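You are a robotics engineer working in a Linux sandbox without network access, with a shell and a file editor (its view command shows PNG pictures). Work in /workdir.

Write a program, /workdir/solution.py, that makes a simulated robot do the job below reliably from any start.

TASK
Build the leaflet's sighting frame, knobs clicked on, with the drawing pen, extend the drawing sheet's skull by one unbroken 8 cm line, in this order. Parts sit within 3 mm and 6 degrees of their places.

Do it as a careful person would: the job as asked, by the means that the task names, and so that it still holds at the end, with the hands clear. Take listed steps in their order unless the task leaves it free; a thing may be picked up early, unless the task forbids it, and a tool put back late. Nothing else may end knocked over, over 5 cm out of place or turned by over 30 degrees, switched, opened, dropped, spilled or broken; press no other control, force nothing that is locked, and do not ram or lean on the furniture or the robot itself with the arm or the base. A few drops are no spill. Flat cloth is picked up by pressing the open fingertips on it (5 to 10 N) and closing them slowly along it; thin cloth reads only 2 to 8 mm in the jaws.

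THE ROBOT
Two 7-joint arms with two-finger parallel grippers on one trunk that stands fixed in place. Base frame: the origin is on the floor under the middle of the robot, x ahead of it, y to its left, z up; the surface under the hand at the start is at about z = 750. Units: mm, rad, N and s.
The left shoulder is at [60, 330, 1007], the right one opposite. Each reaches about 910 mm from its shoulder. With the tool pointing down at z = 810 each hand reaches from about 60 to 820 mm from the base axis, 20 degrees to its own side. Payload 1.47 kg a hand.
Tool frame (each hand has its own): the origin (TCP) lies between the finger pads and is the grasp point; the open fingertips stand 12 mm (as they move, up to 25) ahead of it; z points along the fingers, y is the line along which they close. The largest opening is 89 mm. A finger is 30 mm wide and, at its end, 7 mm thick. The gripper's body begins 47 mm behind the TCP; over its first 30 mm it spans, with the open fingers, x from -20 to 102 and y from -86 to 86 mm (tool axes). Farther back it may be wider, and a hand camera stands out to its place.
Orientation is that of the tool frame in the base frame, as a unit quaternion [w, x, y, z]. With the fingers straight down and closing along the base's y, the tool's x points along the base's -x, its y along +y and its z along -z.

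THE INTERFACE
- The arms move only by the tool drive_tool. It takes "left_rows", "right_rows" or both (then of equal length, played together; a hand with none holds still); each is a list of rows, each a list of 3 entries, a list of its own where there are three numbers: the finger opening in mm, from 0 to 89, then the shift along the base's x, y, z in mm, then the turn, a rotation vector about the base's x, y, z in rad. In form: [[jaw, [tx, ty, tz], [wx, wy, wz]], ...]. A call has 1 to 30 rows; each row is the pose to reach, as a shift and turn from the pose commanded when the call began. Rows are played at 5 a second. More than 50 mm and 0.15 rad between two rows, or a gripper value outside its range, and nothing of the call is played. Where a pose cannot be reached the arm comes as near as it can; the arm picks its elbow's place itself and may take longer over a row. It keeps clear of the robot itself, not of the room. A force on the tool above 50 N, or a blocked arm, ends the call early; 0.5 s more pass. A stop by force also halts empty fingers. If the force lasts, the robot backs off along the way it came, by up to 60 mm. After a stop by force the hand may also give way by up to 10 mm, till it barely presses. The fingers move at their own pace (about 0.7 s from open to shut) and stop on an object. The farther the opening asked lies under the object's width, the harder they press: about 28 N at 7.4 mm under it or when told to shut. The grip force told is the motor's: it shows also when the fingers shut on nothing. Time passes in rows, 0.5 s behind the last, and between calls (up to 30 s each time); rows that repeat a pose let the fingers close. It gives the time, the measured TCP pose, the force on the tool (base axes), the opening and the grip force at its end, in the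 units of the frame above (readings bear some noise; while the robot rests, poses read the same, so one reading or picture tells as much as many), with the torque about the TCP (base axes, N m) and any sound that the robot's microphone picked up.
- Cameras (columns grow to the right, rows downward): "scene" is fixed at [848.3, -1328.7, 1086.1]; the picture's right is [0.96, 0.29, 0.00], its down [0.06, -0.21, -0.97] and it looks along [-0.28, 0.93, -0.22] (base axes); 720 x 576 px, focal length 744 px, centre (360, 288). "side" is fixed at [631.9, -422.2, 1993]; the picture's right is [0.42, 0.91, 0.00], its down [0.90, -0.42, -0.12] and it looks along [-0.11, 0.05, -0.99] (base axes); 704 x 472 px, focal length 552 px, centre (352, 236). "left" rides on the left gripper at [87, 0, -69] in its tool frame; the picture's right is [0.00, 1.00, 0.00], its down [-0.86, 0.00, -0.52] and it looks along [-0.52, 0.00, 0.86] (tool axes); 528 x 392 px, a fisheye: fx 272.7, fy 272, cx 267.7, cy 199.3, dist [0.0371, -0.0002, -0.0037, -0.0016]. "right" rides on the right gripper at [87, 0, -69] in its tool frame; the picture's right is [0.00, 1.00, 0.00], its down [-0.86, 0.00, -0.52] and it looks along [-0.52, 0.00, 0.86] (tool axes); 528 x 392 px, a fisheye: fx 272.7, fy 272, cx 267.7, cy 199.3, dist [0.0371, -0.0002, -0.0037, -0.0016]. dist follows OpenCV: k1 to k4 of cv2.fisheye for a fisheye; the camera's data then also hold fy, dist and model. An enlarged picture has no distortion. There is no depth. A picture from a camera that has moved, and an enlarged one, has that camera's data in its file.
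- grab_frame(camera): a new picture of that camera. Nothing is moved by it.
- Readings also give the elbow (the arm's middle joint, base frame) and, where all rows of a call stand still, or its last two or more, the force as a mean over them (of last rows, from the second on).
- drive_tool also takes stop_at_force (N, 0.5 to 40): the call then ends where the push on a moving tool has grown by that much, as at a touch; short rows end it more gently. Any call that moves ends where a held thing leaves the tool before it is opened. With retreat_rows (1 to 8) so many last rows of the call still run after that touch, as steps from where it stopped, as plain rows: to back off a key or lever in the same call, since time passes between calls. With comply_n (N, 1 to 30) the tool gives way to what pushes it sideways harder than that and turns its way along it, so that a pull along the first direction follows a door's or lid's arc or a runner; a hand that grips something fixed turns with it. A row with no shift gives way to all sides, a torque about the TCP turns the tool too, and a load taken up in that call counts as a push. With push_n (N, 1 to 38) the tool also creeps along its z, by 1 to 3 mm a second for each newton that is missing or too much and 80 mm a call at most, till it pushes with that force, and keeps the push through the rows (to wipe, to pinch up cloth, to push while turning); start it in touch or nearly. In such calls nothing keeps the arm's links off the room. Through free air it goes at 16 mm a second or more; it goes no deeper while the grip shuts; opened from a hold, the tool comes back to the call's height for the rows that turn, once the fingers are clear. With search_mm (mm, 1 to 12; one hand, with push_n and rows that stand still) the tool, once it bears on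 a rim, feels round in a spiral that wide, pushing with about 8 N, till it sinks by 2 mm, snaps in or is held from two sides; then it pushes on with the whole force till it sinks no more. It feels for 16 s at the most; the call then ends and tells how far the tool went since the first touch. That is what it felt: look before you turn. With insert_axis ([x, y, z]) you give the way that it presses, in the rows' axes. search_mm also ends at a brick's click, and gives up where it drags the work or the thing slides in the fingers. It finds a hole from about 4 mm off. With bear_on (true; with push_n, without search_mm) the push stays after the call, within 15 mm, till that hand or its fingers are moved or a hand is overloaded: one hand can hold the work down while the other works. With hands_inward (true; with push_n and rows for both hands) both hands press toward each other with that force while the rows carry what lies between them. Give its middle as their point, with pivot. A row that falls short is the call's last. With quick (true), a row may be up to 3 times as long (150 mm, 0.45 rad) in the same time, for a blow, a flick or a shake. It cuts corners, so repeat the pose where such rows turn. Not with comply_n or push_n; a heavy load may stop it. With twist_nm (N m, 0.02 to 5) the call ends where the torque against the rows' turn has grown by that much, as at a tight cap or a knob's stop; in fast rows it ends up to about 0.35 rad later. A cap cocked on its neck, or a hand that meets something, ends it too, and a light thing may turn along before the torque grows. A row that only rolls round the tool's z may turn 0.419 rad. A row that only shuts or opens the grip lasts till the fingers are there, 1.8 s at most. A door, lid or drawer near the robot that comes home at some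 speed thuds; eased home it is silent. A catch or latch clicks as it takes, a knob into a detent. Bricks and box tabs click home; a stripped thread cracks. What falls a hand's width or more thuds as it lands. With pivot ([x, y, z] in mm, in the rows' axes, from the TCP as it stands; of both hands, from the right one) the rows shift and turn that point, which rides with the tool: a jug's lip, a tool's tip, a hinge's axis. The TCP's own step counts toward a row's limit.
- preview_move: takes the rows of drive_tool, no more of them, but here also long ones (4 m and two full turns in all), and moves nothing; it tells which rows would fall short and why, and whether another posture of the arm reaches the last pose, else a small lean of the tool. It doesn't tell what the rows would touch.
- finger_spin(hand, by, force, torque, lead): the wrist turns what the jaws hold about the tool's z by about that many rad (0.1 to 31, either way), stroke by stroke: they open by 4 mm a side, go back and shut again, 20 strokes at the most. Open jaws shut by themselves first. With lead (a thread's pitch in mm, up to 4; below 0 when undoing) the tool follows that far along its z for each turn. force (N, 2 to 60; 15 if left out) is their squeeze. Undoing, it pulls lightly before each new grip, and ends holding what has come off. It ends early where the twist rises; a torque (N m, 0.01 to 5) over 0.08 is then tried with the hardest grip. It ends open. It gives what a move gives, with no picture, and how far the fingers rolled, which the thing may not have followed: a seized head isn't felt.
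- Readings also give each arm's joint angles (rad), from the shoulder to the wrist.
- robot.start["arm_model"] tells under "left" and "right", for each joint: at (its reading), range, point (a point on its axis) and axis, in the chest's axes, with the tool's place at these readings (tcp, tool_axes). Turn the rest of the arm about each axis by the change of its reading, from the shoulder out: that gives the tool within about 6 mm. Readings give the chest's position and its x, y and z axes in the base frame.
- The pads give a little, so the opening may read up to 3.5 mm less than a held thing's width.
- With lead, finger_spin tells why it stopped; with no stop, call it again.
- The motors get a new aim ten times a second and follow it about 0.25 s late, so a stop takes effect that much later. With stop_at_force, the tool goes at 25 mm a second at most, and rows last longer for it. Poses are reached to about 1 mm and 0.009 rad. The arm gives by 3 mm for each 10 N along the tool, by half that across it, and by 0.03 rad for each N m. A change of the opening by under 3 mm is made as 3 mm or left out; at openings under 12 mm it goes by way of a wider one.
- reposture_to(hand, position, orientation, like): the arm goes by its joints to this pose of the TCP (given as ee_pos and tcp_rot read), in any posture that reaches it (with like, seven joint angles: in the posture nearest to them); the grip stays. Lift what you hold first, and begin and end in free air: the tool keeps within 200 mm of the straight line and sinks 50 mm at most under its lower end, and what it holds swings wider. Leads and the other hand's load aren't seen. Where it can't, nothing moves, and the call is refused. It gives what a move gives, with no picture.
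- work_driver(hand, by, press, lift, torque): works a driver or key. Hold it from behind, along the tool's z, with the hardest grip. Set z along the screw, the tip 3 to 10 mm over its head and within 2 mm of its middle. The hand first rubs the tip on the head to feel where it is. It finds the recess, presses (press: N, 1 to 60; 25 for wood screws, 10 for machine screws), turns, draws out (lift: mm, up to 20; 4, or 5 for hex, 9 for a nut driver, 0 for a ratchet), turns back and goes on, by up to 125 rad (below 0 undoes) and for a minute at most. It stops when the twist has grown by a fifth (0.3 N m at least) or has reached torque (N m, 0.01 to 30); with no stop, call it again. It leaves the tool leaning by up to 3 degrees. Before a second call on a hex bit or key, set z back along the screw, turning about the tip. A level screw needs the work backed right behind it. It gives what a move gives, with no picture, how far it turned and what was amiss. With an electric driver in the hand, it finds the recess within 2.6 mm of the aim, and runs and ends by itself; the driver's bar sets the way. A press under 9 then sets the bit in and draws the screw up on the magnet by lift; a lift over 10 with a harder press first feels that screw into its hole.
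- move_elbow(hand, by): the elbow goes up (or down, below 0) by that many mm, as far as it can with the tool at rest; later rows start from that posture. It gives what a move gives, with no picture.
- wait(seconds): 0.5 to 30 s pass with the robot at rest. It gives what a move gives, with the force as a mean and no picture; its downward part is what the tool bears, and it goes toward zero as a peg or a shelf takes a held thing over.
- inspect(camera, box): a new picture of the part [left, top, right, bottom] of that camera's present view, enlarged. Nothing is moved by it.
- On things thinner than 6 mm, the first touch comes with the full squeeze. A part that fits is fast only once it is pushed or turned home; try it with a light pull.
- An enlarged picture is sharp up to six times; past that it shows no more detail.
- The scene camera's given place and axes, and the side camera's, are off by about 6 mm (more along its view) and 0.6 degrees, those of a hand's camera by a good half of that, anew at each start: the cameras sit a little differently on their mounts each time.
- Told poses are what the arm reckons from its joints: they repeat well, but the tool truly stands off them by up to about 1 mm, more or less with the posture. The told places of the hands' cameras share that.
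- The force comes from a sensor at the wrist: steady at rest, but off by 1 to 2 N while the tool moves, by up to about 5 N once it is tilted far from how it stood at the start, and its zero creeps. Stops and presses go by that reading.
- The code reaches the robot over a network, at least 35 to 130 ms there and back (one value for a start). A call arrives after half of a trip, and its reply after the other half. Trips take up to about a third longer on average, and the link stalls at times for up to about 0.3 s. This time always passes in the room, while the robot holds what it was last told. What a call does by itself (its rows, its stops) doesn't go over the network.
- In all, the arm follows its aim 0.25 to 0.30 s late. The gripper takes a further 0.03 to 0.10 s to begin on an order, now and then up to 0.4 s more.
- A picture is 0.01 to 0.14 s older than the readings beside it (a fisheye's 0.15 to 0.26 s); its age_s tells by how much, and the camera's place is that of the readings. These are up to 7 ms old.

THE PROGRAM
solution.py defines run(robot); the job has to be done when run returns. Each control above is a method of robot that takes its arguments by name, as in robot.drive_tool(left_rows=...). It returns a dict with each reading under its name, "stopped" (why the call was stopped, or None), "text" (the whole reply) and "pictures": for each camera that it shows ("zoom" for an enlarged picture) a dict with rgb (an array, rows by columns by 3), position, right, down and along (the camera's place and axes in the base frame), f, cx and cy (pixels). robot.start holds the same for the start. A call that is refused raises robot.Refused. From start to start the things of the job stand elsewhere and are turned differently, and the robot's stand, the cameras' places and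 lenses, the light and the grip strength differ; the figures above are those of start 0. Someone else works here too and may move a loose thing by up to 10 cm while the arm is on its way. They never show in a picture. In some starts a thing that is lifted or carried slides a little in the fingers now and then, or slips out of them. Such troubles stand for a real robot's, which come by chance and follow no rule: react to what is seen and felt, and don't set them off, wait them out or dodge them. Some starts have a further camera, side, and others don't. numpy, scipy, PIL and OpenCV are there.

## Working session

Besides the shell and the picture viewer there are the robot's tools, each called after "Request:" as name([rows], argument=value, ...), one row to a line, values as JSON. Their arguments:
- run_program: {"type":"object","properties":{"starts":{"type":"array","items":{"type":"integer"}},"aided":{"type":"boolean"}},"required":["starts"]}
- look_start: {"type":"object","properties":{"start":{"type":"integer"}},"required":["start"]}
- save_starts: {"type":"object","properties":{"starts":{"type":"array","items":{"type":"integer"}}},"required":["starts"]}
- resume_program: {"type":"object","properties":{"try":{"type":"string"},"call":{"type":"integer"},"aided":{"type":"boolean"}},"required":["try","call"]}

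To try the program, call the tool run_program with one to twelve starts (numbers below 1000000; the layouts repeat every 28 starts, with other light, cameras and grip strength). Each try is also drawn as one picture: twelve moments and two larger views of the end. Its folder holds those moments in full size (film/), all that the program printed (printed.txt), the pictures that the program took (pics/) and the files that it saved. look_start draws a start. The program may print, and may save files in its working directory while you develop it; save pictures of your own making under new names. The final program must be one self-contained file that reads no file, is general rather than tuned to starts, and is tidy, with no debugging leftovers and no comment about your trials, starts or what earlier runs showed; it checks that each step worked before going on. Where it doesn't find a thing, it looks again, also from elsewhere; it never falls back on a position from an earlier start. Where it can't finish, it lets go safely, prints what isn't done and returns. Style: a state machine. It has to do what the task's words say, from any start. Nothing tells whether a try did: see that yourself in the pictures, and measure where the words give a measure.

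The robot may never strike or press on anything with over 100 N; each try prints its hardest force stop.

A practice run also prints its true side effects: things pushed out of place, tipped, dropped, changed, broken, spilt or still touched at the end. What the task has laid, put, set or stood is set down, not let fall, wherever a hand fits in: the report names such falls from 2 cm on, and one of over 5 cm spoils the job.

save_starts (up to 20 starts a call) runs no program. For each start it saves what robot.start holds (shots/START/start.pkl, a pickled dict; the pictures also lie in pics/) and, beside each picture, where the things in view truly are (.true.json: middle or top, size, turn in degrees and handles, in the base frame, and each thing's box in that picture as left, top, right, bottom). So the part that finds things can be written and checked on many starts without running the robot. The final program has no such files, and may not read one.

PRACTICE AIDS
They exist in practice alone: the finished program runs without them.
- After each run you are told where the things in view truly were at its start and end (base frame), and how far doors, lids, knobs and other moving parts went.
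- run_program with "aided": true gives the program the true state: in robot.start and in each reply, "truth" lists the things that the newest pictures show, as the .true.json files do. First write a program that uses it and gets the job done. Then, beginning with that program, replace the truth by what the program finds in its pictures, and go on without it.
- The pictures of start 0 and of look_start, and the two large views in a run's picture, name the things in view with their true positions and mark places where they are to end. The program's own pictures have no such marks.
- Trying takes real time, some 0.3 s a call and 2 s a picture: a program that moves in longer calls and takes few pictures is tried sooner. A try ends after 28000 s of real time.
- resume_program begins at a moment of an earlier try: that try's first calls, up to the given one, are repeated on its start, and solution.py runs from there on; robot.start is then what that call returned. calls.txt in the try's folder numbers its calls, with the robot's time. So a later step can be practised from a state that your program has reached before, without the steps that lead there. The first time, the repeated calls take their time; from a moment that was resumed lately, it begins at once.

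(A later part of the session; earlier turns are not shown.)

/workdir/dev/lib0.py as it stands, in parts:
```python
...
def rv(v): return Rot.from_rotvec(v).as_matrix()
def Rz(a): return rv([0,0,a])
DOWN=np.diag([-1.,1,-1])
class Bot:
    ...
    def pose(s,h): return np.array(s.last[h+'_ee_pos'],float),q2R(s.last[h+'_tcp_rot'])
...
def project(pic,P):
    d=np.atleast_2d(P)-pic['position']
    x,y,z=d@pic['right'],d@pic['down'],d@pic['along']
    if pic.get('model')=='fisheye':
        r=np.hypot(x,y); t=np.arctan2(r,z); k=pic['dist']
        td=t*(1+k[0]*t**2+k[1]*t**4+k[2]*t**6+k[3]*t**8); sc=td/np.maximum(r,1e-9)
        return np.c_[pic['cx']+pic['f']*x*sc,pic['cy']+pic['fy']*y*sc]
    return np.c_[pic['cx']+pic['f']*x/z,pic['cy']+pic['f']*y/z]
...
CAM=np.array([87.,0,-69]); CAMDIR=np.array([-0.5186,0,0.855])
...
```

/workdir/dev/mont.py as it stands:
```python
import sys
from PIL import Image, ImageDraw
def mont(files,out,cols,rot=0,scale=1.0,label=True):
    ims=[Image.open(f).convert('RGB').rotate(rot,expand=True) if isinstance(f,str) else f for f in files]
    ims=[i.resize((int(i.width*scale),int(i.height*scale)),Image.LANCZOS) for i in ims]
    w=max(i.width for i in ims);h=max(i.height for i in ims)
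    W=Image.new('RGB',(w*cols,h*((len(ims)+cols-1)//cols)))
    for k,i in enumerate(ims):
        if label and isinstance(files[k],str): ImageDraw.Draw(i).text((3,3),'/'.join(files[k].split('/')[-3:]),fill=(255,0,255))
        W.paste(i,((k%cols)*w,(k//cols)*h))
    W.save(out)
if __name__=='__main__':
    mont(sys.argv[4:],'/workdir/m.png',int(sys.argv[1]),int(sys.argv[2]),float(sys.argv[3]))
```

View /workdir/m.png

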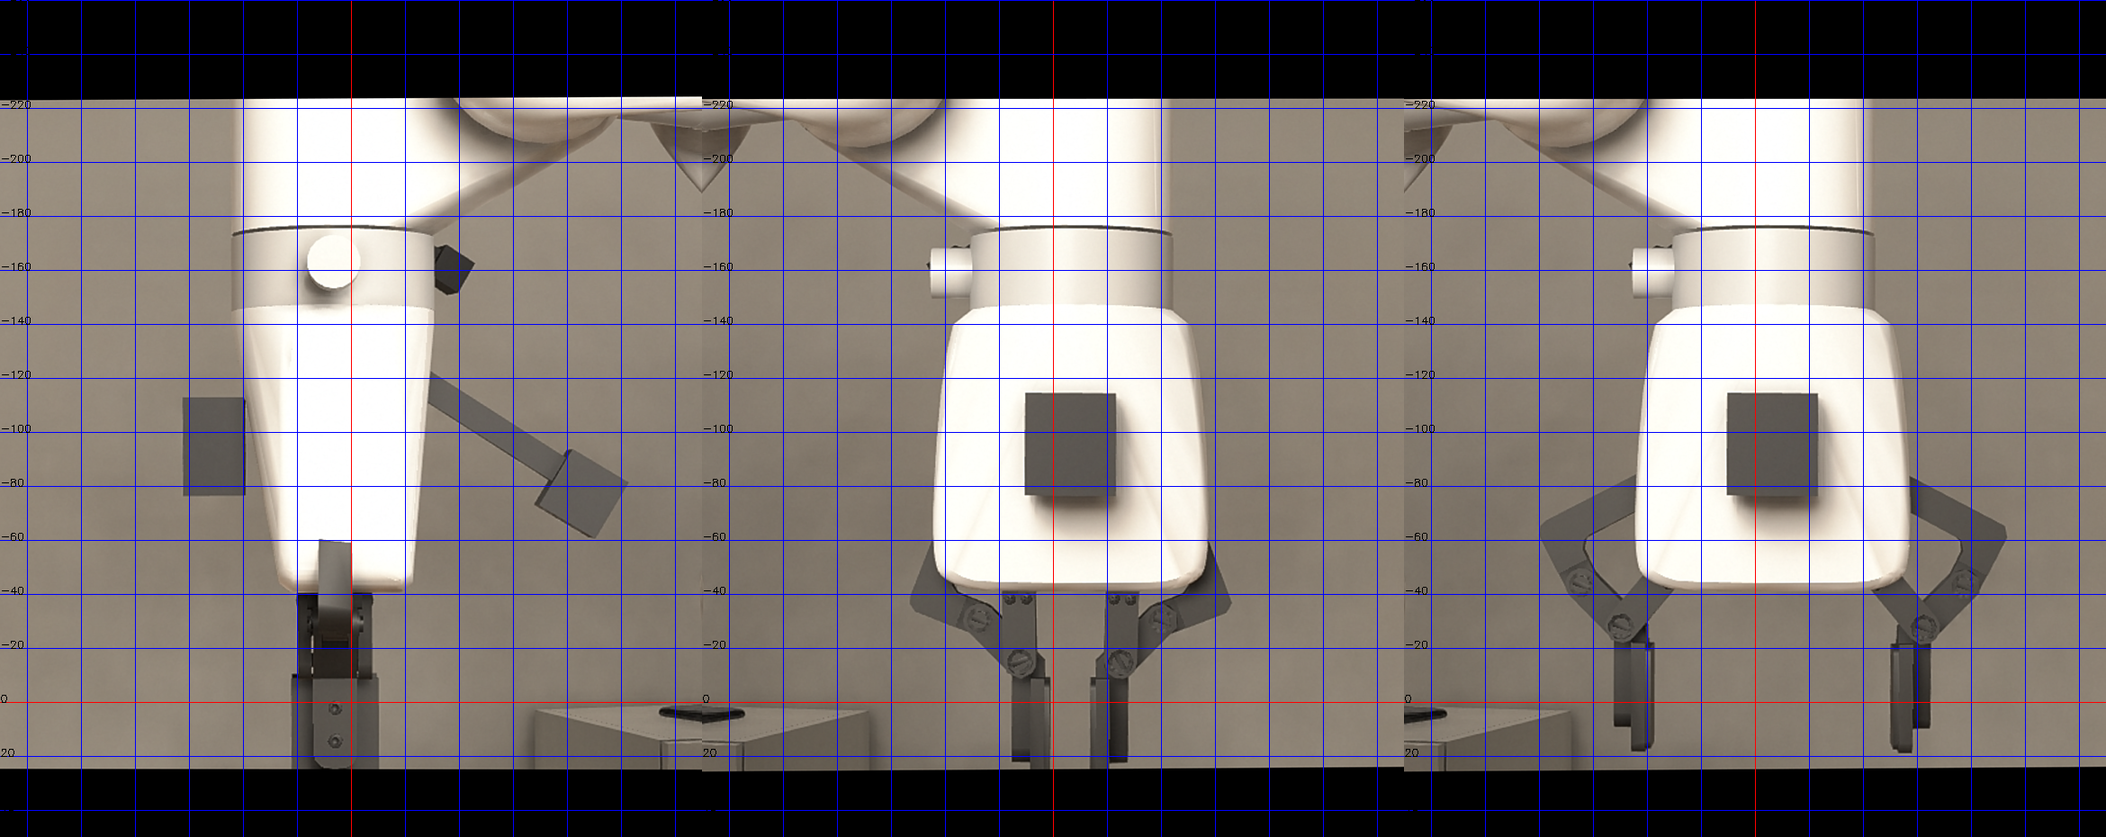

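```bash
cd /workdir; cat >> dev/lib0.py <<'E'
class Kin:
    def __init__(s,start,h):
        m=start['arm_model'][h]; C=np.array(start['chest axes']).T; o=np.array(start['chest position'])
        s.at=np.array(m['at']); s.rng=np.array(m['range']); s.pt=np.array(m['point'])@C.T+o
        s.ax=np.array(m['axis'])@C.T; s.ax/=np.linalg.norm(s.ax,axis=1)[:,None]
        s.p=C@m['tcp']+o; s.R=Rot.from_matrix(C@np.array(m['tool_axes']).T).as_matrix(); s.sgn=1 if h=='right' else -1
    def fk(s,q):
        Rs=Rot.from_rotvec(s.ax*(q-s.at)[:,None]).as_matrix()
        R=np.eye(3);t=np.zeros(3);P=[];A=[]
        for i in range(7):
            P.append(R@s.pt[i]+t);A.append(R@s.ax[i])
            t=t+R@(s.pt[i]-Rs[i]@s.pt[i]);R=R@Rs[i]
        return R@s.p+t,R@s.R,np.array(P),np.array(A)
    def ik(s,p,R):
        d=p-s.pt[0]; q=np.array([s.sgn*np.arctan2(d[1],d[0]),0.2,0,1.6,0,1.3,0.])
        R0=s.fk(q)[1]; q[6]=Rot.from_matrix(R0.T@R).as_rotvec()[2]*s.sgn
        free=[0,1,3,4,5,6]
        for it in range(40):
            p0,R0,P,A=s.fk(q)
            e=np.r_[(p-p0)/300,Rot.from_matrix(R@R0.T).as_rotvec()]
            if np.abs(e).max()<1e-4: break
            J=np.r_[np.cross(A,p0-P).T/300,A.T][:,free]
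            dq=np.linalg.solve(J.T@J+1e-3*np.eye(6),J.T@e)
            q[free]+=dq*min(1,0.5/np.abs(dq).max())
        q[6]=(q[6]+np.pi)%(2*np.pi)-np.pi
        return q,np.abs(e).max()
def quat(R):
    x,y,z,w=Rot.from_matrix(R).as_quat(); return [float(w),float(x),float(y),float(z)]
def jump(b,h,p,R):
    K=Kin(b.r.start,h); q,e=K.ik(np.array(p,float),R)
    try:
        r=b.r.reposture_to(hand=h,position=[float(x) for x in p],orientation=quat(R),like=q.tolist())
    except b.r.Refused as ex:
        print('REFUSED',p,q.round(2),ex); return
    b.last=r; b.cmd[h]=(np.array(p,float),R)
    print('jump',h,np.round(p),'ik',q.round(2),round(e,4),'got',r[h+'_joint angles'],r[h+'_ee_pos'],r[h+'_elbow'],r['time_s'],r['stopped'])
    return r
E
cat dev/lib0.py > solution.py; cat >> solution.py <<'E'
def run(robot):
    b=Bot(robot)
    def go(h,p,R=None):
        r=b.go(h,p,R); print('  go',p,r[h+'_joint angles'],r[h+'_ee_pos'],r[h+'_elbow'],r['time_s'])
    jump(b,'left',[300,520,1100],Rz(np.pi/2)@DOWN)
    print(b.last['text'])
    h='right'
    R=Rz(-np.pi/2)@DOWN
    jump(b,h,[400,-280,1080],R)
    go(h,[400,-280,1080]);go(h,[400,-280,1080]);go(h,[400,-280,930]);go(h,[400,-280,1080]);go(h,[400,-280,930]);go(h,[400,-280,1080])
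    go(h,[436,164,1050]);go(h,[436,164,960]);go(h,[436,164,1050])
    jump(b,h,[436,164,1050],R)
    go(h,[436,164,960]);go(h,[436,164,1050]);go(h,[436,164,960]);go(h,[436,164,1050])
    jump(b,h,[304,144,1000],Rz(-np.pi)@DOWN)
    go(h,[304,144,880]);go(h,[304,144,1000])
    jump(b,h,[230,-38,1000],Rz(-np.pi)@DOWN)
    go(h,[230,-38,800]);go(h,[230,-38,1000])
    jump(b,h,[240,-170,1000],Rz(0)@DOWN)
    go(h,[240,-170,800]);go(h,[240,-170,1000])
    jump(b,h,[400,-280,1100],Rz(1.5)@DOWN)
    go(h,[400,-280,930]);go(h,[400,-280,1100])
    jump(b,h,[300,-520,1150],Rz(-1.57)@DOWN)
    h='left'
    R=Rz(np.pi/2)@DOWN
    jump(b,h,[436,164,1050],R)
    go(h,[420,-200,1050]);go(h,[420,-200,900]);go(h,[420,-200,1050])
    jump(b,h,[420,-200,1050],R)
    go(h,[420,-200,900]);go(h,[420,-200,1050])
E
```

```text
(no output)
```

Request:
run_program(starts=[0])

```text
start 0: the program ran to its end; ended at 70 s after 36 calls; force stops 0; side effects: none; picture: runs/008_start0/film.png
truly, at the start (base frame, mm): frame base middle [391.0, -287.0, 761.0], turned 0.0 degrees; grooved post middle [463.0, 27.0, 836.0], turned -79.0 degrees; grooved post middle [477.0, -47.0, 836.0], turned -79.0 degrees; bottom rail middle [304.0, 144.0, 778.0], turned -79.0 degrees; grid pane middle [436.0, 164.0, 806.0], turned -79.0 degrees; top rail middle [370.0, 146.0, 780.0], turned -79.0 degrees; sight rod middle [402.0, 0.0, 790.0], turned -79.0 degrees; sight sleeve middle [464.0, -183.0, 770.0], turned -40.0 degrees; peep sight middle [305.0, 32.0, 792.0], turned -79.0 degrees; post knob middle [330.0, -24.0, 778.0], turned -79.0 degrees; post knob middle [341.0, -83.0, 778.0], turned -79.0 degrees; drawing pen middle [697.0, -75.0, 756.0], turned -173.0 degrees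; drawing sheet middle [700.0, -204.0, 750.0], its own corners [[552.0, 1.0, 750.0], [550.0, -410.0, 758.0], [848.0, -410.0, 754.0], [848.0, 10.0, 754.0]], 100% lying open; frame board middle [375.0, 66.0, 764.0], turned -79.0 degrees; pen cap middle [690.0, -16.0, 758.0], turned -173.0 degrees; brown wrapping paper middle [674.0, 253.0, 752.0], its own corners [[553.0, 365.0, 750.0], [608.0, 141.0, 752.0], [800.0, 129.0, 753.0], [740.0, 434.0, 756.0]], 100% lying open
truly, at the end (base frame, mm): frame base middle [391.0, -287.0, 761.0], turned 0.0 degrees; grooved post middle [463.0, 27.0, 836.0], turned -79.0 degrees; grooved post middle [477.0, -47.0, 836.0], turned -79.0 degrees; bottom rail middle [304.0, 144.0, 778.0], turned -79.0 degrees; grid pane middle [436.0, 164.0, 806.0], turned -79.0 degrees; top rail middle [370.0, 146.0, 780.0], turned -79.0 degrees; sight rod middle [402.0, 0.0, 790.0], turned -79.0 degrees; sight sleeve middle [464.0, -183.0, 770.0], turned -40.0 degrees; peep sight middle [305.0, 32.0, 792.0], turned -79.0 degrees; post knob middle [330.0, -24.0, 778.0], turned -79.0 degrees; post knob middle [341.0, -83.0, 778.0], turned -79.0 degrees; drawing pen middle [697.0, -75.0, 756.0], turned -173.0 degrees; drawing sheet middle [700.0, -204.0, 750.0], its own corners [[552.0, 1.0, 750.0], [550.0, -410.0, 758.0], [848.0, -410.0, 754.0], [848.0, 10.0, 754.0]], 100% lying open; frame leaflet middle [362.0, -680.0, 883.0], turned -92.0 degrees; frame board middle [375.0, 66.0, 764.0], turned -79.0 degrees; pen cap middle [690.0, -16.0, 758.0], turned -173.0 degrees
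 -38 1000] ik [ 1.04 -0.47  0.    2.39  0.    1.22  1.04] 0.0 got [1.004, -0.476, 0.033, 2.398, 0.016, 1.216, 1.03] [229.7, -38.6, 999.8] [11.0, -402.9, 1291.9] 30.8 None
  go [230, -38, 800] [0.965, -0.101, 0.084, 2.716, 0.014, 0.529, 1.033] [229.8, -37.8, 799.8] [68.8, -309.1, 1304.2] 32.4
  go [230, -38, 1000] [0.984, -0.48, 0.051, 2.398, 0.024, 1.218, 1.021] [229.6, -38.6, 1000.6] [9.1, -401.9, 1291.0] 34.0
jump right [ 240 -170 1000] ik [ 0.73 -0.85  0.    2.62  0.    1.37 -2.42] 0.0001 got [0.712, -0.855, 0.01, 2.627, 0.009, 1.37, -2.423] [239.7, -170.8, 999.7] [-81.9, -451.9, 1239.0] 38.7 None
  go [240, -170, 800] [0.731, -0.475, -0.005, 3.039, -0.005, 0.579, -2.409] [239.6, -170.3, 800.0] [-4.9, -388.0, 1292.0] 40.4
  go [240, -170, 1000] [0.728, -0.857, -0.002, 2.628, 0.0, 1.368, -2.412] [239.7, -170.4, 999.5] [-79.9, -453.9, 1237.8] 42.0
jump right [ 400 -280 1100] ik [ 0.15 -0.45  0.    2.09  0.    1.5   1.79] 0.0 got [0.108, -0.447, 0.03, 2.087, 0.009, 1.499, 1.773] [400.8, -280.1, 1100.1] [-18.9, -337.0, 1294.0] 47.5 None
  go [400, -280, 930] [0.093, -0.387, 0.052, 2.534, 0.019, 0.995, 1.77] [399.7, -280.1, 929.8] [-2.1, -333.1, 1298.0] 49.3
  go [400, -280, 1100] [0.108, -0.45, 0.031, 2.093, 0.009, 1.499, 1.773] [399.3, -280.0, 1100.0] [-19.9, -336.9, 1293.9] 50.9
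jump right [ 300 -520 1150] ik [-0.67 -0.53  0.    2.    0.    1.67 -2.24] 0.0 got [-0.648, -0.532, -0.016, 2.005, -0.005, 1.669, -2.236] [299.9, -520.0, 1149.9] [-23.0, -268.0, 1286.1] 56.2 None
jump left [ 436  164 1050] ik [ 0.42 -0.23  0.    2.05  0.    1.33 -1.16] 0.0 got [0.401, -0.234, 0.01, 2.047, 0.003, 1.328, -1.161] [435.8, 164.8, 1050.4] [44.0, 336.0, 1303.9] 59.0 None
  go [420, -200, 1050] [0.84, 0.702, 0.283, 0.82, -0.18, 1.639, -0.527] [419.9, -199.4, 1050.5] [201.0, 151.0, 1197.9] 62.4
  go [420, -200, 900] [0.778, 0.67, 0.284, 1.314, -0.188, 1.185, -0.497] [420.1, -200.5, 899.7] [207.0, 164.0, 1204.9] 64.6
  go [420, -200, 1050] [0.838, 0.71, 0.29, 0.81, -0.187, 1.642, -0.524] [420.4, -200.2, 1050.0] [202.0, 150.0, 1195.9] 66.0
jump left [ 420 -200 1050] ik [ 0.97  0.69  0.    0.82 -0.    1.63 -0.6 ] 0.0 got [0.962, 0.696, 0.024, 0.813, -0.014, 1.632, -0.592] [420.0, -200.7, 1050.4] [189.2, 142.0, 1198.0] 67.1 None
  go [420, -200, 900] [0.942, 0.651, 0.044, 1.319, -0.028, 1.173, -0.583] [420.3, -199.8, 899.7] [186.9, 151.0, 1207.9] 68.6
  go [420, -200, 1050] [0.944, 0.689, 0.061, 0.826, -0.037, 1.628, -0.583] [419.7, -199.9, 1050.0] [190.0, 144.1, 1200.0] 70.0
```

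```bash
cd /workdir; head -c 3800 runs/008_start0/printed.txt
```

```text
jump left [ 300  520 1100] ik [-0.67 -0.57  0.    2.18  0.    1.54 -2.24] 0.0 got [-0.663, -0.571, -0.002, 2.178, -0.002, 1.536, -2.238] [300.9, 519.7, 1100.2] [-30.0, 260.3, 1282.0] 2.4 None
time_s: 2.4
left_ee_pos: [300.9, 519.7, 1100.2]
left_tcp_rot: [-0.001, -0.706, 0.708, 0.001]
left_contact_force: [-0.3, 0.0, 0.0]
left_ft_torque: [0.0, -0.05, 0.0]
left_gripper_width: 88.8
left_gripper_force: 0.0
left_joint angles: [-0.663, -0.571, -0.002, 2.178, -0.002, 1.536, -2.238]
left_elbow: [-30.0, 260.3, 1282.0]
right_ee_pos: [385.3, -255.9, 1091.8]
right_tcp_rot: [0.0, 0.0, 1.0, 0.001]
right_contact_force: [-0.1, -0.1, -0.1]
right_ft_torque: [0.01, -0.01, 0.0]
right_gripper_width: 88.8
right_gripper_force: 0.1
right_joint angles: [1.307, -0.738, -0.712, 2.114, -0.456, 1.625, -2.429]
right_elbow: [50.0, -500.9, 1249.9]
chest position: [0.0, -0.1, 1007.0]
chest axes: [[1.0, 0.0, 0.0], [0.0, 1.0, 0.0], [0.0, 0.0, 1.0]]
jump right [ 400 -280 1080] ik [ 0.15 -0.46  0.    2.15  0.    1.44 -1.42] 0.0 got [0.161, -0.454, -0.01, 2.152, -0.005, 1.445, -1.414] [399.7, -279.7, 1079.7] [-19.8, -344.0, 1293.0] 4.5 None
  go [400, -280, 1080] [0.162, -0.456, -0.012, 2.152, -0.007, 1.445, -1.415] [399.7, -279.8, 1080.1] [-21.0, -344.1, 1293.0] 5.3
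  go [400, -280, 1080] [0.162, -0.456, -0.012, 2.152, -0.007, 1.445, -1.415] [399.7, -279.8, 1080.1] [-21.0, -344.1, 1293.0] 6.1
  go [400, -280, 930] [0.169, -0.386, -0.023, 2.532, -0.01, 0.998, -1.414] [399.4, -280.3, 929.7] [-1.0, -342.0, 1297.8] 7.5
  go [400, -280, 1080] [0.176, -0.459, -0.024, 2.154, -0.012, 1.445, -1.412] [399.5, -280.6, 1080.5] [-20.9, -345.7, 1292.9] 8.9
  go [400, -280, 930] [0.183, -0.386, -0.035, 2.531, -0.017, 0.998, -1.408] [399.8, -280.0, 930.2] [0.1, -343.1, 1298.2] 10.3
  go [400, -280, 1080] [0.155, -0.457, -0.005, 2.154, -0.003, 1.443, -1.417] [400.0, -279.7, 1080.0] [-21.0, -343.0, 1293.1] 11.8
  go [436, 164, 1050] [0.672, 0.602, 0.433, 1.011, -0.241, 1.574, -0.532] [436.6, 164.3, 1050.0] [206.9, -185.0, 1221.0] 14.8
  go [436, 164, 960] [0.618, 0.572, 0.431, 1.323, -0.237, 1.299, -0.515] [436.1, 163.6, 960.5] [209.1, -196.9, 1227.0] 16.0
  go [436, 164, 1050] [0.668, 0.597, 0.431, 1.019, -0.236, 1.569, -0.536] [436.5, 163.7, 1050.4] [206.9, -186.0, 1223.3] 17.3
jump right [ 436  164 1050] ik [ 0.92  0.56  0.    1.03 -0.    1.55 -0.65] 0.0001 got [0.902, 0.565, 0.026, 1.025, -0.01, 1.553, -0.644] [435.9, 164.0, 1049.8] [184.0, -171.0, 1226.1] 18.6 None
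  go [436, 164, 960] [0.892, 0.541, 0.038, 1.321, -0.019, 1.285, -0.639] [436.0, 164.5, 960.7] [181.1, -175.8, 1230.9] 19.8
  go [436, 164, 1050] [0.89, 0.565, 0.051, 1.025, -0.024, 1.555, -0.637] [435.6, 163.7, 1050.0] [184.9, -172.1, 1225.9] 21.1
  go [436, 164, 960] [0.876, 0.539, 0.059, 1.325, -0.03, 1.283, -0.632] [435.9, 163.7, 960.1] [183.0, -177.9, 1231.9] 22.5
  go [436, 164, 1050] [0.878, 0.567, 0.07, 1.023, -0.035, 1.557, -0.632] [435.6, 163.8, 1050.6] [186.0, -173.1, 1225.9] 23.9
jump right [ 304  144 1000] ik [ 1.1   0.19  0.    1.71 -0.    1.24  1.1 ] 0.0 got [1.136, 0.192, -0.044, 1.707, 0.007, 1.241, 1.091] [303.8, 144.1, 1000.4] [107.0, -233.0, 1285.0] 26.7 None
  go [304, 144, 880] [1.119, 0.3, -0.026, 1.915, 0.009, 0.925, 1.089] [304.3, 144.2, 881.1] [120.9, -207.9, 1270.9] 27.9
  go [304, 144, 1000] [1.107, 0.192, -0.012, 1.71, 0.002, 1.239, 1.094] [303.7, 143.9, 999.6] [109.0, -234.1, 1284.9] 29.1
jump right [ 230  -38 1000] ik [ 1.04 -0.47  0.    2.39  0.    1.22  1.04] 0.0 got [1.004, -0.476, 0.033, 2.398, 0.016, 1.216, 1.03] [229.7, -38.6, 999.8] [11.0, -402.9, 1291.9] 30.8 None
  go [230, -38, 800] [0.965, -0.101, 0.084, 2.716, 0.014, 0.529, 1.033] [229.8, -37.8, 799.8] [68.8, -309.1, 1304.2] 32.4
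  go [230, -38, 1000] [0.984, -0.48, 0.051, 2.398, 0.024, 1.218, 1.021] [229.6, -38.6, 1000.6] [9.1,
```

```bash
cd /workdir; cat dev/lib0.py > solution.py; cat >> solution.py <<'E'
import pickle
def run(robot):
    b=Bot(robot)
    T={t['name']:t for t in robot.start['truth']}
    B=np.array(T['frame base']['centre']); a=np.radians(T['frame base']['yaw'])
    holes=[B+Rz(a)@np.array(v) for v in ([-80,52,11],[80,52,11],[0,-53,11])]
    S=np.array(T['drawing sheet']['centre'])
    log=[]
    def rec(tag,h,box=None):
        r=robot.inspect(camera=h,box=box) if box else robot.grab_frame(camera=h)
        pic=list(r['pictures'].values())[0]
        log.append(dict(tag=tag,hand=h,pic=pic,read={k:v for k,v in b.last.items() if k not in('pictures','truth','text')}))
        return pic
    def zm(tag,h,pic,P,half=44):
        u,v=project(pic,P)[0]
        rec(tag,h,[int(max(0,u-half)),int(max(0,v-half)),int(min(528,u+half)),int(min(392,v+half))])
    jump(b,'left',[300,520,1100],Rz(np.pi/2)@DOWN)
    h='right'
    R=Rz(-0.3)@DOWN
    jump(b,h,[S[0]-170,S[1]-60,1050],R)
    b.go(h,[S[0]-150,S[1]-60,860],R)
    for jaw in (89,60,30,12):
        b.go(h,b.cmd[h][0],jaw=jaw); b.last=robot.wait(seconds=0.5)
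        pic=rec('fing',h)
        for s in(-1,1):
            p,Rr=b.pose(h)
            zm('fing',h,pic,p+Rr@[0,s*(jaw/2+4),5],60)
    b.go(h,b.cmd[h][0]+[0,0,40],jaw=89)
    p=b.cmd[h][0]
    for ax in range(3):
        o=[]
        for d in (0,.2,.4,.6,.8,1,1.5,2,1.8,1.6,1.4,1.2,1,0):
            r=b.go(h,p+np.eye(3)[ax]*d); o.append((np.array(r[h+'_ee_pos'])-p).round(1).tolist())
        print(ax,o)
    b.go(h,[450,-300,1100])
    C=B+[0,0,11]
    for yaw,pitch,dist in ((-0.4,-0.3,320),(-1.5,-0.3,320),(-2.6,-0.3,320),(-3.7,-0.3,320),(-3.7,0,320),(-1.5,-0.5,420),(-0.4,0,320),(-0.4,-0.5,260)):
        R=Rz(yaw)@rv([0,-pitch,0])@DOWN
        p=C-R@np.array([-0.35,0,0.937])*dist-R@CAM
        jump(b,h,p,R); b.last=robot.wait(seconds=0.5)
        pic=rec('base',h)
        for H in holes: zm('hole',h,pic,H)
    pickle.dump(dict(log=log,truth=T),open('log.pkl','wb'))
E
```

```text
(no output)
```

Request:
run_program(starts=[0,4,12], aided=true)

```text
start 0: the program ran to its end; ended at 81 s after 115 calls; force stops 0; side effects: none; picture: runs/009_start0/film.png
truly, at the start (base frame, mm): frame base middle [391.0, -287.0, 761.0], turned 0.0 degrees; grooved post middle [463.0, 27.0, 836.0], turned -79.0 degrees; grooved post middle [477.0, -47.0, 836.0], turned -79.0 degrees; bottom rail middle [304.0, 144.0, 778.0], turned -79.0 degrees; grid pane middle [436.0, 164.0, 806.0], turned -79.0 degrees; top rail middle [370.0, 146.0, 780.0], turned -79.0 degrees; sight rod middle [402.0, 0.0, 790.0], turned -79.0 degrees; sight sleeve middle [464.0, -183.0, 770.0], turned -40.0 degrees; peep sight middle [305.0, 32.0, 792.0], turned -79.0 degrees; post knob middle [330.0, -24.0, 778.0], turned -79.0 degrees; post knob middle [341.0, -83.0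, 778.0], turned -79.0 degrees; drawing pen middle [697.0, -75.0, 756.0], turned -173.0 degrees; drawing sheet middle [700.0, -204.0, 750.0], its own corners [[552.0, 1.0, 750.0], [550.0, -410.0, 758.0], [848.0, -410.0, 754.0], [848.0, 10.0, 754.0]], 100% lying open; frame board middle [375.0, 66.0, 764.0], turned -79.0 degrees; pen cap middle [690.0, -16.0, 758.0], turned -173.0 degrees; brown wrapping paper middle [674.0, 253.0, 752.0], its own corners [[553.0, 365.0, 750.0], [608.0, 141.0, 752.0], [800.0, 129.0, 753.0], [740.0, 434.0, 756.0]], 100% lying open
truly, at the end (base frame, mm): frame base middle [391.0, -287.0, 761.0], turned 0.0 degrees; grooved post middle [463.0, 27.0, 836.0], turned -79.0 degrees; grooved post middle [477.0, -47.0, 836.0], turned -79.0 degrees; bottom rail middle [304.0, 144.0, 778.0], turned -79.0 degrees; grid pane middle [436.0, 164.0, 806.0], turned -79.0 degrees; top rail middle [370.0, 146.0, 780.0], turned -79.0 degrees; sight rod middle [402.0, 0.0, 790.0], turned -79.0 degrees; sight sleeve middle [464.0, -183.0, 770.0], turned -40.0 degrees; peep sight middle [305.0, 32.0, 792.0], turned -79.0 degrees; post knob middle [330.0, -24.0, 778.0], turned -79.0 degrees; post knob middle [341.0, -83.0, 778.0], turned -79.0 degrees; drawing pen middle [697.0, -75.0, 756.0], turned -173.0 degrees; drawing sheet middle [700.0, -204.0, 750.0], its own corners [[552.0, 1.0, 750.0], [550.0, -410.0, 758.0], [848.0, -410.0, 754.0], [848.0, 10.0, 754.0]], 100% lying open; graphite pencil middle [666.0, -473.0, 754.0], turned -2.0 degrees; dip pen middle [665.0, -527.0, 754.0], turned 95.0 degrees; ink brush middle [675.0, -584.0, 754.0], turned -95.0 degrees
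4 -0.02  0.    1.82 -0.    1.34 -2.7 ] 0.0 got [0.175, -0.017, -0.037, 1.824, 0.002, 1.333, -2.7] [530.1, -263.7, 1049.2] [107.2, -324.0, 1301.0] 4.5 None
0 [[-0.6, 0.1, -0.2], [-0.6, 0.1, -0.1], [0.5, 0.3, -0.2], [0.4, 0.3, -0.2], [0.4, 0.3, -0.2], [0.4, 0.3, -0.2], [1.7, 0.6, 0.0], [1.8, -0.6, 0.0], [1.7, -0.5, -0.1], [1.7, -0.5, 0.0], [1.7, -0.5, 0.0], [1.7, -0.5, 0.0], [0.6, 0.3, 0.0], [-0.5, 0.0, 0.1]]
1 [[-0.5, 0.0, 0.2], [-0.5, 0.0, 0.2], [-0.5, 0.0, 0.2], [-0.5, 0.0, 0.2], [0.4, 1.4, 0.0], [0.3, 1.3, 0.0], [0.3, 1.3, 0.0], [0.0, 2.4, -0.2], [0.0, 2.3, -0.1], [0.0, 2.3, -0.1], [0.2, 1.0, 0.1], [0.2, 1.1, 0.0], [0.2, 1.1, 0.1], [-0.4, -0.3, 0.0]]
2 [[-0.3, -0.1, 0.1], [-0.3, -0.1, 0.0], [-0.3, -0.1, 0.0], [-0.2, 0.0, 1.2], [-0.3, 0.0, 1.0], [-0.3, 0.0, 1.0], [-0.3, 0.0, 1.0], [-0.2, -0.1, 2.2], [-0.3, -0.1, 2.0], [-0.3, -0.1, 2.0], [-0.3, -0.1, 2.0], [-0.5, -0.1, 0.9], [-0.4, -0.1, 1.1], [-0.4, -0.1, -0.2]]
jump right [ 432. -304. 1000.] ik [-0.   -0.12  0.    2.05  0.11  1.49 -2.77] 0.0 got [0.019, -0.113, -0.023, 2.042, 0.115, 1.496, -2.768] [431.5, -304.2, 1000.0] [78.8, -331.0, 1304.0] 54.2 None
jump right [ 394. -331. 1000.] ik [-0.2  -0.43  0.    2.37  0.3   1.3  -1.93] 0.0 got [-0.175, -0.433, -0.021, 2.374, 0.293, 1.293, -1.927] [394.2, -331.3, 999.7] [-14.0, -317.8, 1294.7] 57.4 None
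jump right [ 353. -310. 1000.] ik [-0.04 -0.88  0.    2.72  0.19  1.06 -0.66] 0.0 got [-0.042, -0.885, -0.002, 2.723, 0.185, 1.058, -0.658] [353.0, -309.9, 999.5] [-133.0, -321.8, 1233.0] 61.1 None
jump right [ 353. -264. 1000.] ik [ 0.39 -0.79  0.    2.66 -0.27  1.11  1.05] 0.0 got [0.415, -0.785, -0.019, 2.651, -0.288, 1.119, 1.065] [353.5, -263.2, 1000.2] [-95.0, -399.8, 1251.2] 65.3 None
jump right [ 412. -300. 1003.] ik [ 0.08 -0.42  0.    2.34  0.    1.22  0.64] 0.0 got [0.075, -0.415, 0.009, 2.344, 0.003, 1.213, 0.641] [412.8, -300.5, 1002.4] [-10.0, -335.1, 1296.2] 68.1 None
jump right [ 398. -390. 1086.] ik [-0.48 -0.29  0.    2.03  0.42  1.67 -2.14] 0.0001 got [-0.482, -0.291, 0.0, 2.032, 0.424, 1.676, -2.138] [398.5, -389.2, 1085.5] [30.0, -314.0, 1303.0] 73.5 None
jump right [ 368. -277. 1003.] ik [ 0.17 -0.57  0.    2.45  0.    1.25 -2.57] 0.0 got [0.201, -0.569, -0.023, 2.454, -0.016, 1.255, -2.557] [368.0, -277.1, 1003.4] [-51.0, -354.1, 1281.9] 76.5 None
jump right [ 465. -318.  927.] ik [-0.07  0.21  0.    1.89  0.16  1.52 -2.85] 0.0 got [-0.086, 0.209, 0.019, 1.885, 0.155, 1.524, -2.847] [465.2, -318.5, 927.4] [172.0, -338.0, 1282.9] 79.6 None

start 4: the program ran to its end; ended at 88 s after 115 calls; force stops 0; side effects: none; picture: runs/009_start4/film.png
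truly, at the start (base frame, mm): frame base middle [384.0, -175.0, 761.0], turned -104.0 degrees; grooved post middle [451.0, 130.0, 836.0], turned -94.0 degrees; grooved post middle [445.0, 55.0, 836.0], turned -94.0 degrees; bottom rail middle [327.0, 285.0, 778.0], turned -94.0 degrees; grid pane middle [459.0, 270.0, 806.0], turned -94.0 degrees; top rail middle [391.0, 270.0, 780.0], turned -94.0 degrees; sight rod middle [385.0, 120.0, 790.0], turned -94.0 degrees; sight sleeve middle [380.0, 55.0, 788.0], turned -94.0 degrees; peep sight middle [299.0, 176.0, 792.0], turned -94.0 degrees; post knob middle [309.0, 116.0, 778.0], turned -94.0 degrees; post knob middle [305.0, 56.0, 778.0], turned -94.0 degrees; drawing pen middle [697.0, 25.0, 756.0], turned -173.0 degrees; drawing sheet middle [700.0, -104.0, 750.0], its own corners [[552.0, 101.0, 750.0], [550.0, -310.0, 758.0], [848.0, -310.0, 754.0], [848.0, 110.0, 754.0]], 100% lying open; frame board middle [375.0, 191.0, 764.0], turned -94.0 degrees; brown wrapping paper middle [674.0, 353.0, 752.0], its own corners [[553.0, 465.0, 750.0], [608.0, 241.0, 752.0], [800.0, 229.0, 753.0], [740.0, 534.0, 756.0]], 100% lying open; buff packing paper middle [709.0, 358.0, 752.0], its own corners [[589.0, 524.0, 756.0], [594.0, 211.0, 760.0], [824.0, 204.0, 761.0], [829.0, 524.0, 756.0]], 100% lying open
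truly, at the end (base frame, mm): frame base middle [384.0, -175.0, 761.0], turned -104.0 degrees; grooved post middle [451.0, 130.0, 836.0], turned -94.0 degrees; grooved post middle [445.0, 55.0, 836.0], turned -94.0 degrees; bottom rail middle [327.0, 285.0, 778.0], turned -94.0 degrees; grid pane middle [459.0, 270.0, 806.0], turned -94.0 degrees; top rail middle [391.0, 270.0, 780.0], turned -94.0 degrees; sight rod middle [385.0, 120.0, 790.0], turned -94.0 degrees; sight sleeve middle [380.0, 55.0, 788.0], turned -94.0 degrees; peep sight middle [299.0, 176.0, 792.0], turned -94.0 degrees; post knob middle [309.0, 116.0, 778.0], turned -94.0 degrees; post knob middle [305.0, 56.0, 778.0], turned -94.0 degrees; drawing pen middle [697.0, 25.0, 756.0], turned -173.0 degrees; drawing sheet middle [700.0, -104.0, 750.0], its own corners [[552.0, 101.0, 750.0], [550.0, -310.0, 758.0], [848.0, -310.0, 754.0], [848.0, 110.0, 754.0]], 100% lying open; graphite pencil middle [666.0, -373.0, 754.0], turned -2.0 degrees; frame leaflet middle [371.0, -518.0, 883.0], turned -91.0 degrees; dip pen middle [665.0, -427.0, 754.0], turned 95.0 degrees
.    1.73 -0.    1.35 -2.5 ] 0.0 got [0.428, 0.063, -0.089, 1.731, 0.003, 1.347, -2.505] [529.6, -163.6, 1050.0] [126.0, -305.3, 1295.7] 5.2 None
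0 [[-0.2, 0.0, -0.2], [-0.2, 0.0, -0.1], [0.9, 0.2, 0.0], [0.8, 0.2, -0.2], [0.8, 0.2, -0.1], [0.8, 0.2, -0.1], [2.1, -0.1, -0.2], [2.0, 0.0, -0.2], [2.0, 0.0, -0.2], [2.0, 0.0, -0.2], [2.0, 0.0, -0.2], [2.0, 0.0, -0.2], [0.4, 0.5, -0.4], [-0.5, -0.3, -0.3]]
1 [[-0.3, -0.3, -0.1], [-0.4, -0.3, -0.1], [-0.4, -0.3, -0.1], [-0.4, -0.3, -0.1], [0.3, 1.4, -0.1], [0.2, 1.2, -0.2], [0.2, 1.2, -0.2], [-0.3, 2.5, -0.3], [-0.3, 2.3, -0.3], [0.2, 1.3, -0.3], [0.1, 1.4, -0.3], [0.1, 1.4, -0.3], [0.1, 1.4, -0.3], [0.5, 0.4, -0.2]]
2 [[-0.5, -0.3, -0.3], [-0.4, -0.2, -0.3], [-0.4, -0.2, -0.3], [-0.4, -0.3, 0.8], [-0.5, -0.4, 0.7], [-0.4, -0.3, 0.7], [-0.4, -0.1, 1.9], [-0.5, -0.1, 1.8], [-0.5, -0.1, 1.8], [-0.5, -0.2, 1.8], [-0.5, -0.2, 1.8], [-0.5, -0.1, 1.8], [-0.4, -0.3, 0.7], [-0.4, -0.3, -0.3]]
jump right [ 425. -192. 1000.] ik [ 0.25 -0.09  0.    2.03  0.18  1.45 -2.53] 0.0 got [0.262, -0.094, -0.007, 2.032, 0.178, 1.449, -2.529] [424.8, -191.8, 998.5] [83.9, -323.9, 1304.1] 59.2 None
jump right [ 387. -219. 1000.] ik [ 0.14 -0.48  0.    2.43  0.32  1.19 -1.62] 0.0 got [0.122, -0.475, 0.014, 2.426, 0.333, 1.19, -1.63] [387.7, -219.3, 999.7] [-27.1, -340.2, 1292.1] 62.5 None
jump right [ 346. -198. 1000.] ik [ 0.41 -0.82  0.    2.71  0.05  0.96 -0.15] 0.0 got [0.4, -0.822, 0.007, 2.707, 0.052, 0.96, -0.159] [346.9, -197.6, 999.5] [-104.8, -399.0, 1245.1] 66.5 None
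jump right [ 346. -152. 1000.] ik [ 0.74 -0.56  0.    2.5  -0.32  1.14  1.42] 0.0 got [0.73, -0.557, 0.003, 2.496, -0.312, 1.138, 1.414] [346.3, -151.6, 999.5] [-22.0, -403.0, 1284.1] 71.4 None
jump right [ 405. -188. 1003.] ik [ 0.39 -0.35  0.    2.28 -0.    1.2   0.95] 0.0 got [0.374, -0.347, 0.016, 2.285, 0.003, 1.204, 0.946] [405.1, -188.3, 1002.7] [13.1, -348.2, 1300.0] 74.3 None
jump right [ 391. -278. 1086.] ik [-0.19 -0.45  0.    2.19  0.48  1.55 -1.88] 0.0 got [-0.173, -0.449, -0.012, 2.185, 0.476, 1.546, -1.869] [391.0, -278.0, 1085.7] [-19.0, -316.8, 1294.0] 79.8 None
jump right [ 361. -165. 1003.] ik [ 0.5  -0.45  0.    2.37 -0.    1.22 -2.24] 0.0 got [0.508, -0.456, -0.003, 2.374, -0.009, 1.22, -2.241] [361.1, -165.3, 1002.6] [-11.0, -369.9, 1293.1] 82.9 None
jump right [ 458. -206.  927.] ik [ 0.16  0.2   0.    1.9   0.26  1.47 -2.67] 0.0 got [0.152, 0.201, 0.003, 1.904, 0.255, 1.475, -2.67] [458.1, -206.6, 927.5] [168.1, -312.8, 1284.1] 86.0 None

start 12: the program ran to its end; ended at 84 s after 115 calls; force stops 0; side effects: none; picture: runs/009_start12/film.png
truly, at the start (base frame, mm): frame base middle [441.0, -235.0, 761.0], turned -11.0 degrees; grooved post middle [500.0, 86.0, 836.0], turned -84.0 degrees; grooved post middle [508.0, 12.0, 836.0], turned -84.0 degrees; bottom rail middle [350.0, 216.0, 778.0], turned -84.0 degrees; grid pane middle [483.0, 225.0, 806.0], turned -84.0 degrees; top rail middle [416.0, 213.0, 780.0], turned -84.0 degrees; sight rod middle [437.0, 64.0, 790.0], turned -84.0 degrees; sight sleeve middle [444.0, 0.0, 788.0], turned -84.0 degrees; peep sight middle [342.0, 104.0, 792.0], turned -84.0 degrees; post knob middle [364.0, 46.0, 778.0], turned -84.0 degrees; post knob middle [370.0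, -13.0, 778.0], turned -84.0 degrees; drawing pen middle [747.0, -25.0, 756.0], turned -173.0 degrees; drawing sheet middle [750.0, -154.0, 750.0], its own corners [[602.0, 51.0, 750.0], [600.0, -360.0, 758.0], [898.0, -360.0, 754.0], [898.0, 60.0, 754.0]], 100% lying open; frame board middle [415.0, 132.0, 764.0], turned -84.0 degrees; brown wrapping paper middle [724.0, 303.0, 752.0], its own corners [[603.0, 415.0, 750.0], [658.0, 191.0, 752.0], [850.0, 179.0, 753.0], [790.0, 484.0, 756.0]], 100% lying open; pen cap middle [740.0, 34.0, 758.0], turned -173.0 degrees
truly, at the end (base frame, mm): frame base middle [441.0, -235.0, 761.0], turned -11.0 degrees; grooved post middle [500.0, 86.0, 836.0], turned -84.0 degrees; grooved post middle [508.0, 12.0, 836.0], turned -84.0 degrees; bottom rail middle [350.0, 216.0, 778.0], turned -84.0 degrees; grid pane middle [483.0, 225.0, 806.0], turned -84.0 degrees; top rail middle [416.0, 213.0, 780.0], turned -84.0 degrees; sight rod middle [437.0, 64.0, 790.0], turned -84.0 degrees; sight sleeve middle [444.0, 0.0, 788.0], turned -84.0 degrees; peep sight middle [342.0, 104.0, 792.0], turned -84.0 degrees; post knob middle [364.0, 46.0, 778.0], turned -84.0 degrees; post knob middle [370.0, -13.0, 778.0], turned -84.0 degrees; drawing pen middle [747.0, -25.0, 756.0], turned -173.0 degrees; drawing sheet middle [750.0, -154.0, 750.0], its own corners [[602.0, 51.0, 750.0], [600.0, -360.0, 758.0], [898.0, -360.0, 754.0], [898.0, 60.0, 754.0]], 100% lying open; graphite pencil middle [716.0, -423.0, 754.0], turned -2.0 degrees; dip pen middle [715.0, -477.0, 754.0], turned 95.0 degrees; frame leaflet middle [407.0, -606.0, 883.0], turned -87.0 degrees
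t [ 580. -214. 1050.] ik [ 0.22  0.19  0.    1.57  0.    1.38 -2.62] 0.0 got [0.248, 0.187, -0.031, 1.574, 0.003, 1.381, -2.623] [580.4, -214.6, 1050.0] [163.0, -305.8, 1285.2] 4.2 None
0 [[0.1, -0.3, 0.3], [0.1, -0.3, 0.4], [0.1, -0.3, 0.4], [0.1, -0.3, 0.4], [0.1, -0.3, 0.4], [1.3, 0.0, 0.3], [1.2, 0.1, 0.4], [1.3, 0.1, 0.4], [1.3, 0.1, 0.4], [1.2, 0.1, 0.4], [1.2, 0.1, 0.4], [1.2, 0.1, 0.4], [1.2, 0.1, 0.4], [-0.1, -0.3, 0.5]]
1 [[0.0, -0.3, 0.4], [-0.1, -0.3, 0.4], [-0.1, -0.3, 0.4], [0.0, -0.3, 0.4], [-0.1, 1.2, 0.3], [-0.1, 1.0, 0.3], [-0.1, 1.0, 0.3], [0.6, 2.0, 0.4], [0.6, 2.0, 0.4], [-0.2, 1.1, 0.5], [-0.2, 1.2, 0.5], [-0.2, 1.2, 0.5], [-0.2, 1.2, 0.5], [0.3, -0.4, 0.5]]
2 [[0.3, -0.2, 0.5], [0.2, -0.2, 0.5], [0.3, -0.2, 0.5], [0.3, -0.2, 0.5], [0.3, -0.2, 0.5], [0.0, -0.2, 1.7], [0.1, -0.2, 1.6], [0.0, -0.2, 2.5], [0.1, 0.0, 1.4], [0.1, 0.0, 1.4], [0.1, 0.0, 1.5], [0.1, 0.0, 1.4], [0.1, 0.0, 1.4], [0.0, -0.1, -0.4]]
jump right [ 482. -252. 1000.] ik [ 0.1   0.06  0.    1.85  0.14  1.5  -2.67] 0.0 got [0.159, 0.058, -0.056, 1.852, 0.143, 1.496, -2.667] [482.4, -251.6, 999.6] [129.1, -321.9, 1295.9] 56.1 None
jump right [ 444. -279. 1000.] ik [-0.03 -0.28  0.    2.25  0.32  1.22 -1.79] 0.0 got [-0.026, -0.283, -0.01, 2.255, 0.318, 1.218, -1.796] [444.0, -279.5, 999.7] [29.0, -330.0, 1303.1] 59.5 None
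jump right [ 403. -258. 1000.] ik [ 0.15 -0.66  0.    2.61  0.14  0.92 -0.47] 0.0 got [0.154, -0.658, -0.003, 2.609, 0.136, 0.918, -0.457] [402.4, -257.5, 1000.0] [-76.0, -351.3, 1271.3] 63.4 None
jump right [ 403. -212. 1000.] ik [ 0.47 -0.51  0.    2.48 -0.3   1.04  1.17] 0.0 got [0.48, -0.513, -0.007, 2.48, -0.3, 1.038, 1.168] [403.3, -211.7, 1000.3] [-27.0, -376.0, 1288.1] 67.6 None
jump right [ 462. -248. 1003.] ik [ 0.2  -0.22  0.    2.17 -0.    1.19  0.76] 0.0 got [0.197, -0.215, 0.003, 2.164, 0.0, 1.197, 0.759] [462.5, -248.1, 1002.5] [49.0, -331.9, 1304.0] 70.4 None
jump right [ 448. -338. 1086.] ik [-0.31 -0.21  0.    1.97  0.46  1.58 -1.99] 0.0001 got [-0.25, -0.209, -0.052, 1.967, 0.454, 1.578, -1.983] [448.4, -337.8, 1085.9] [49.9, -329.9, 1305.0] 75.8 None
jump right [ 418. -225. 1003.] ik [ 0.29 -0.35  0.    2.29 -0.    1.2  -2.46] 0.0 got [0.276, -0.346, 0.009, 2.285, 0.002, 1.204, -2.464] [417.8, -225.4, 1002.6] [11.9, -342.9, 1299.9] 79.0 None
jump right [ 515. -266.  927.] ik [ 0.03  0.37  0.    1.66  0.2   1.57 -2.76] 0.0 got [0.017, 0.374, 0.016, 1.658, 0.199, 1.573, -2.759] [515.3, -266.0, 927.2] [216.0, -326.0, 1260.9] 82.2 None
```

```bash
cd /workdir
cat > dev/v1.py <<'E'
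import pickle,sys; sys.path.insert(0,'dev')
from lib0 import *
from mont import mont
L=pickle.load(open('runs/009_start4/log.pkl','rb'))['log']
f=[Image.fromarray(l['pic']['rgb']) for l in L if l['tag']=='fing']
h=[Image.fromarray(l['pic']['rgb']) for l in L if l['tag'] in('hole','base')]
mont([f[0],f[1],f[2],f[9],f[10],f[11]]+h[1:4]+h[13:16],'m.png',6,scale=0.65)
print([l['read']['right_gripper_width'] for l in L if l['tag']=='fing'])
E
python3 dev/v1.py
```

```text
[88.8, 88.8, 88.8, 59.9, 59.9, 59.9, 30.0, 30.0, 30.0, 11.9, 11.9, 11.9]
```

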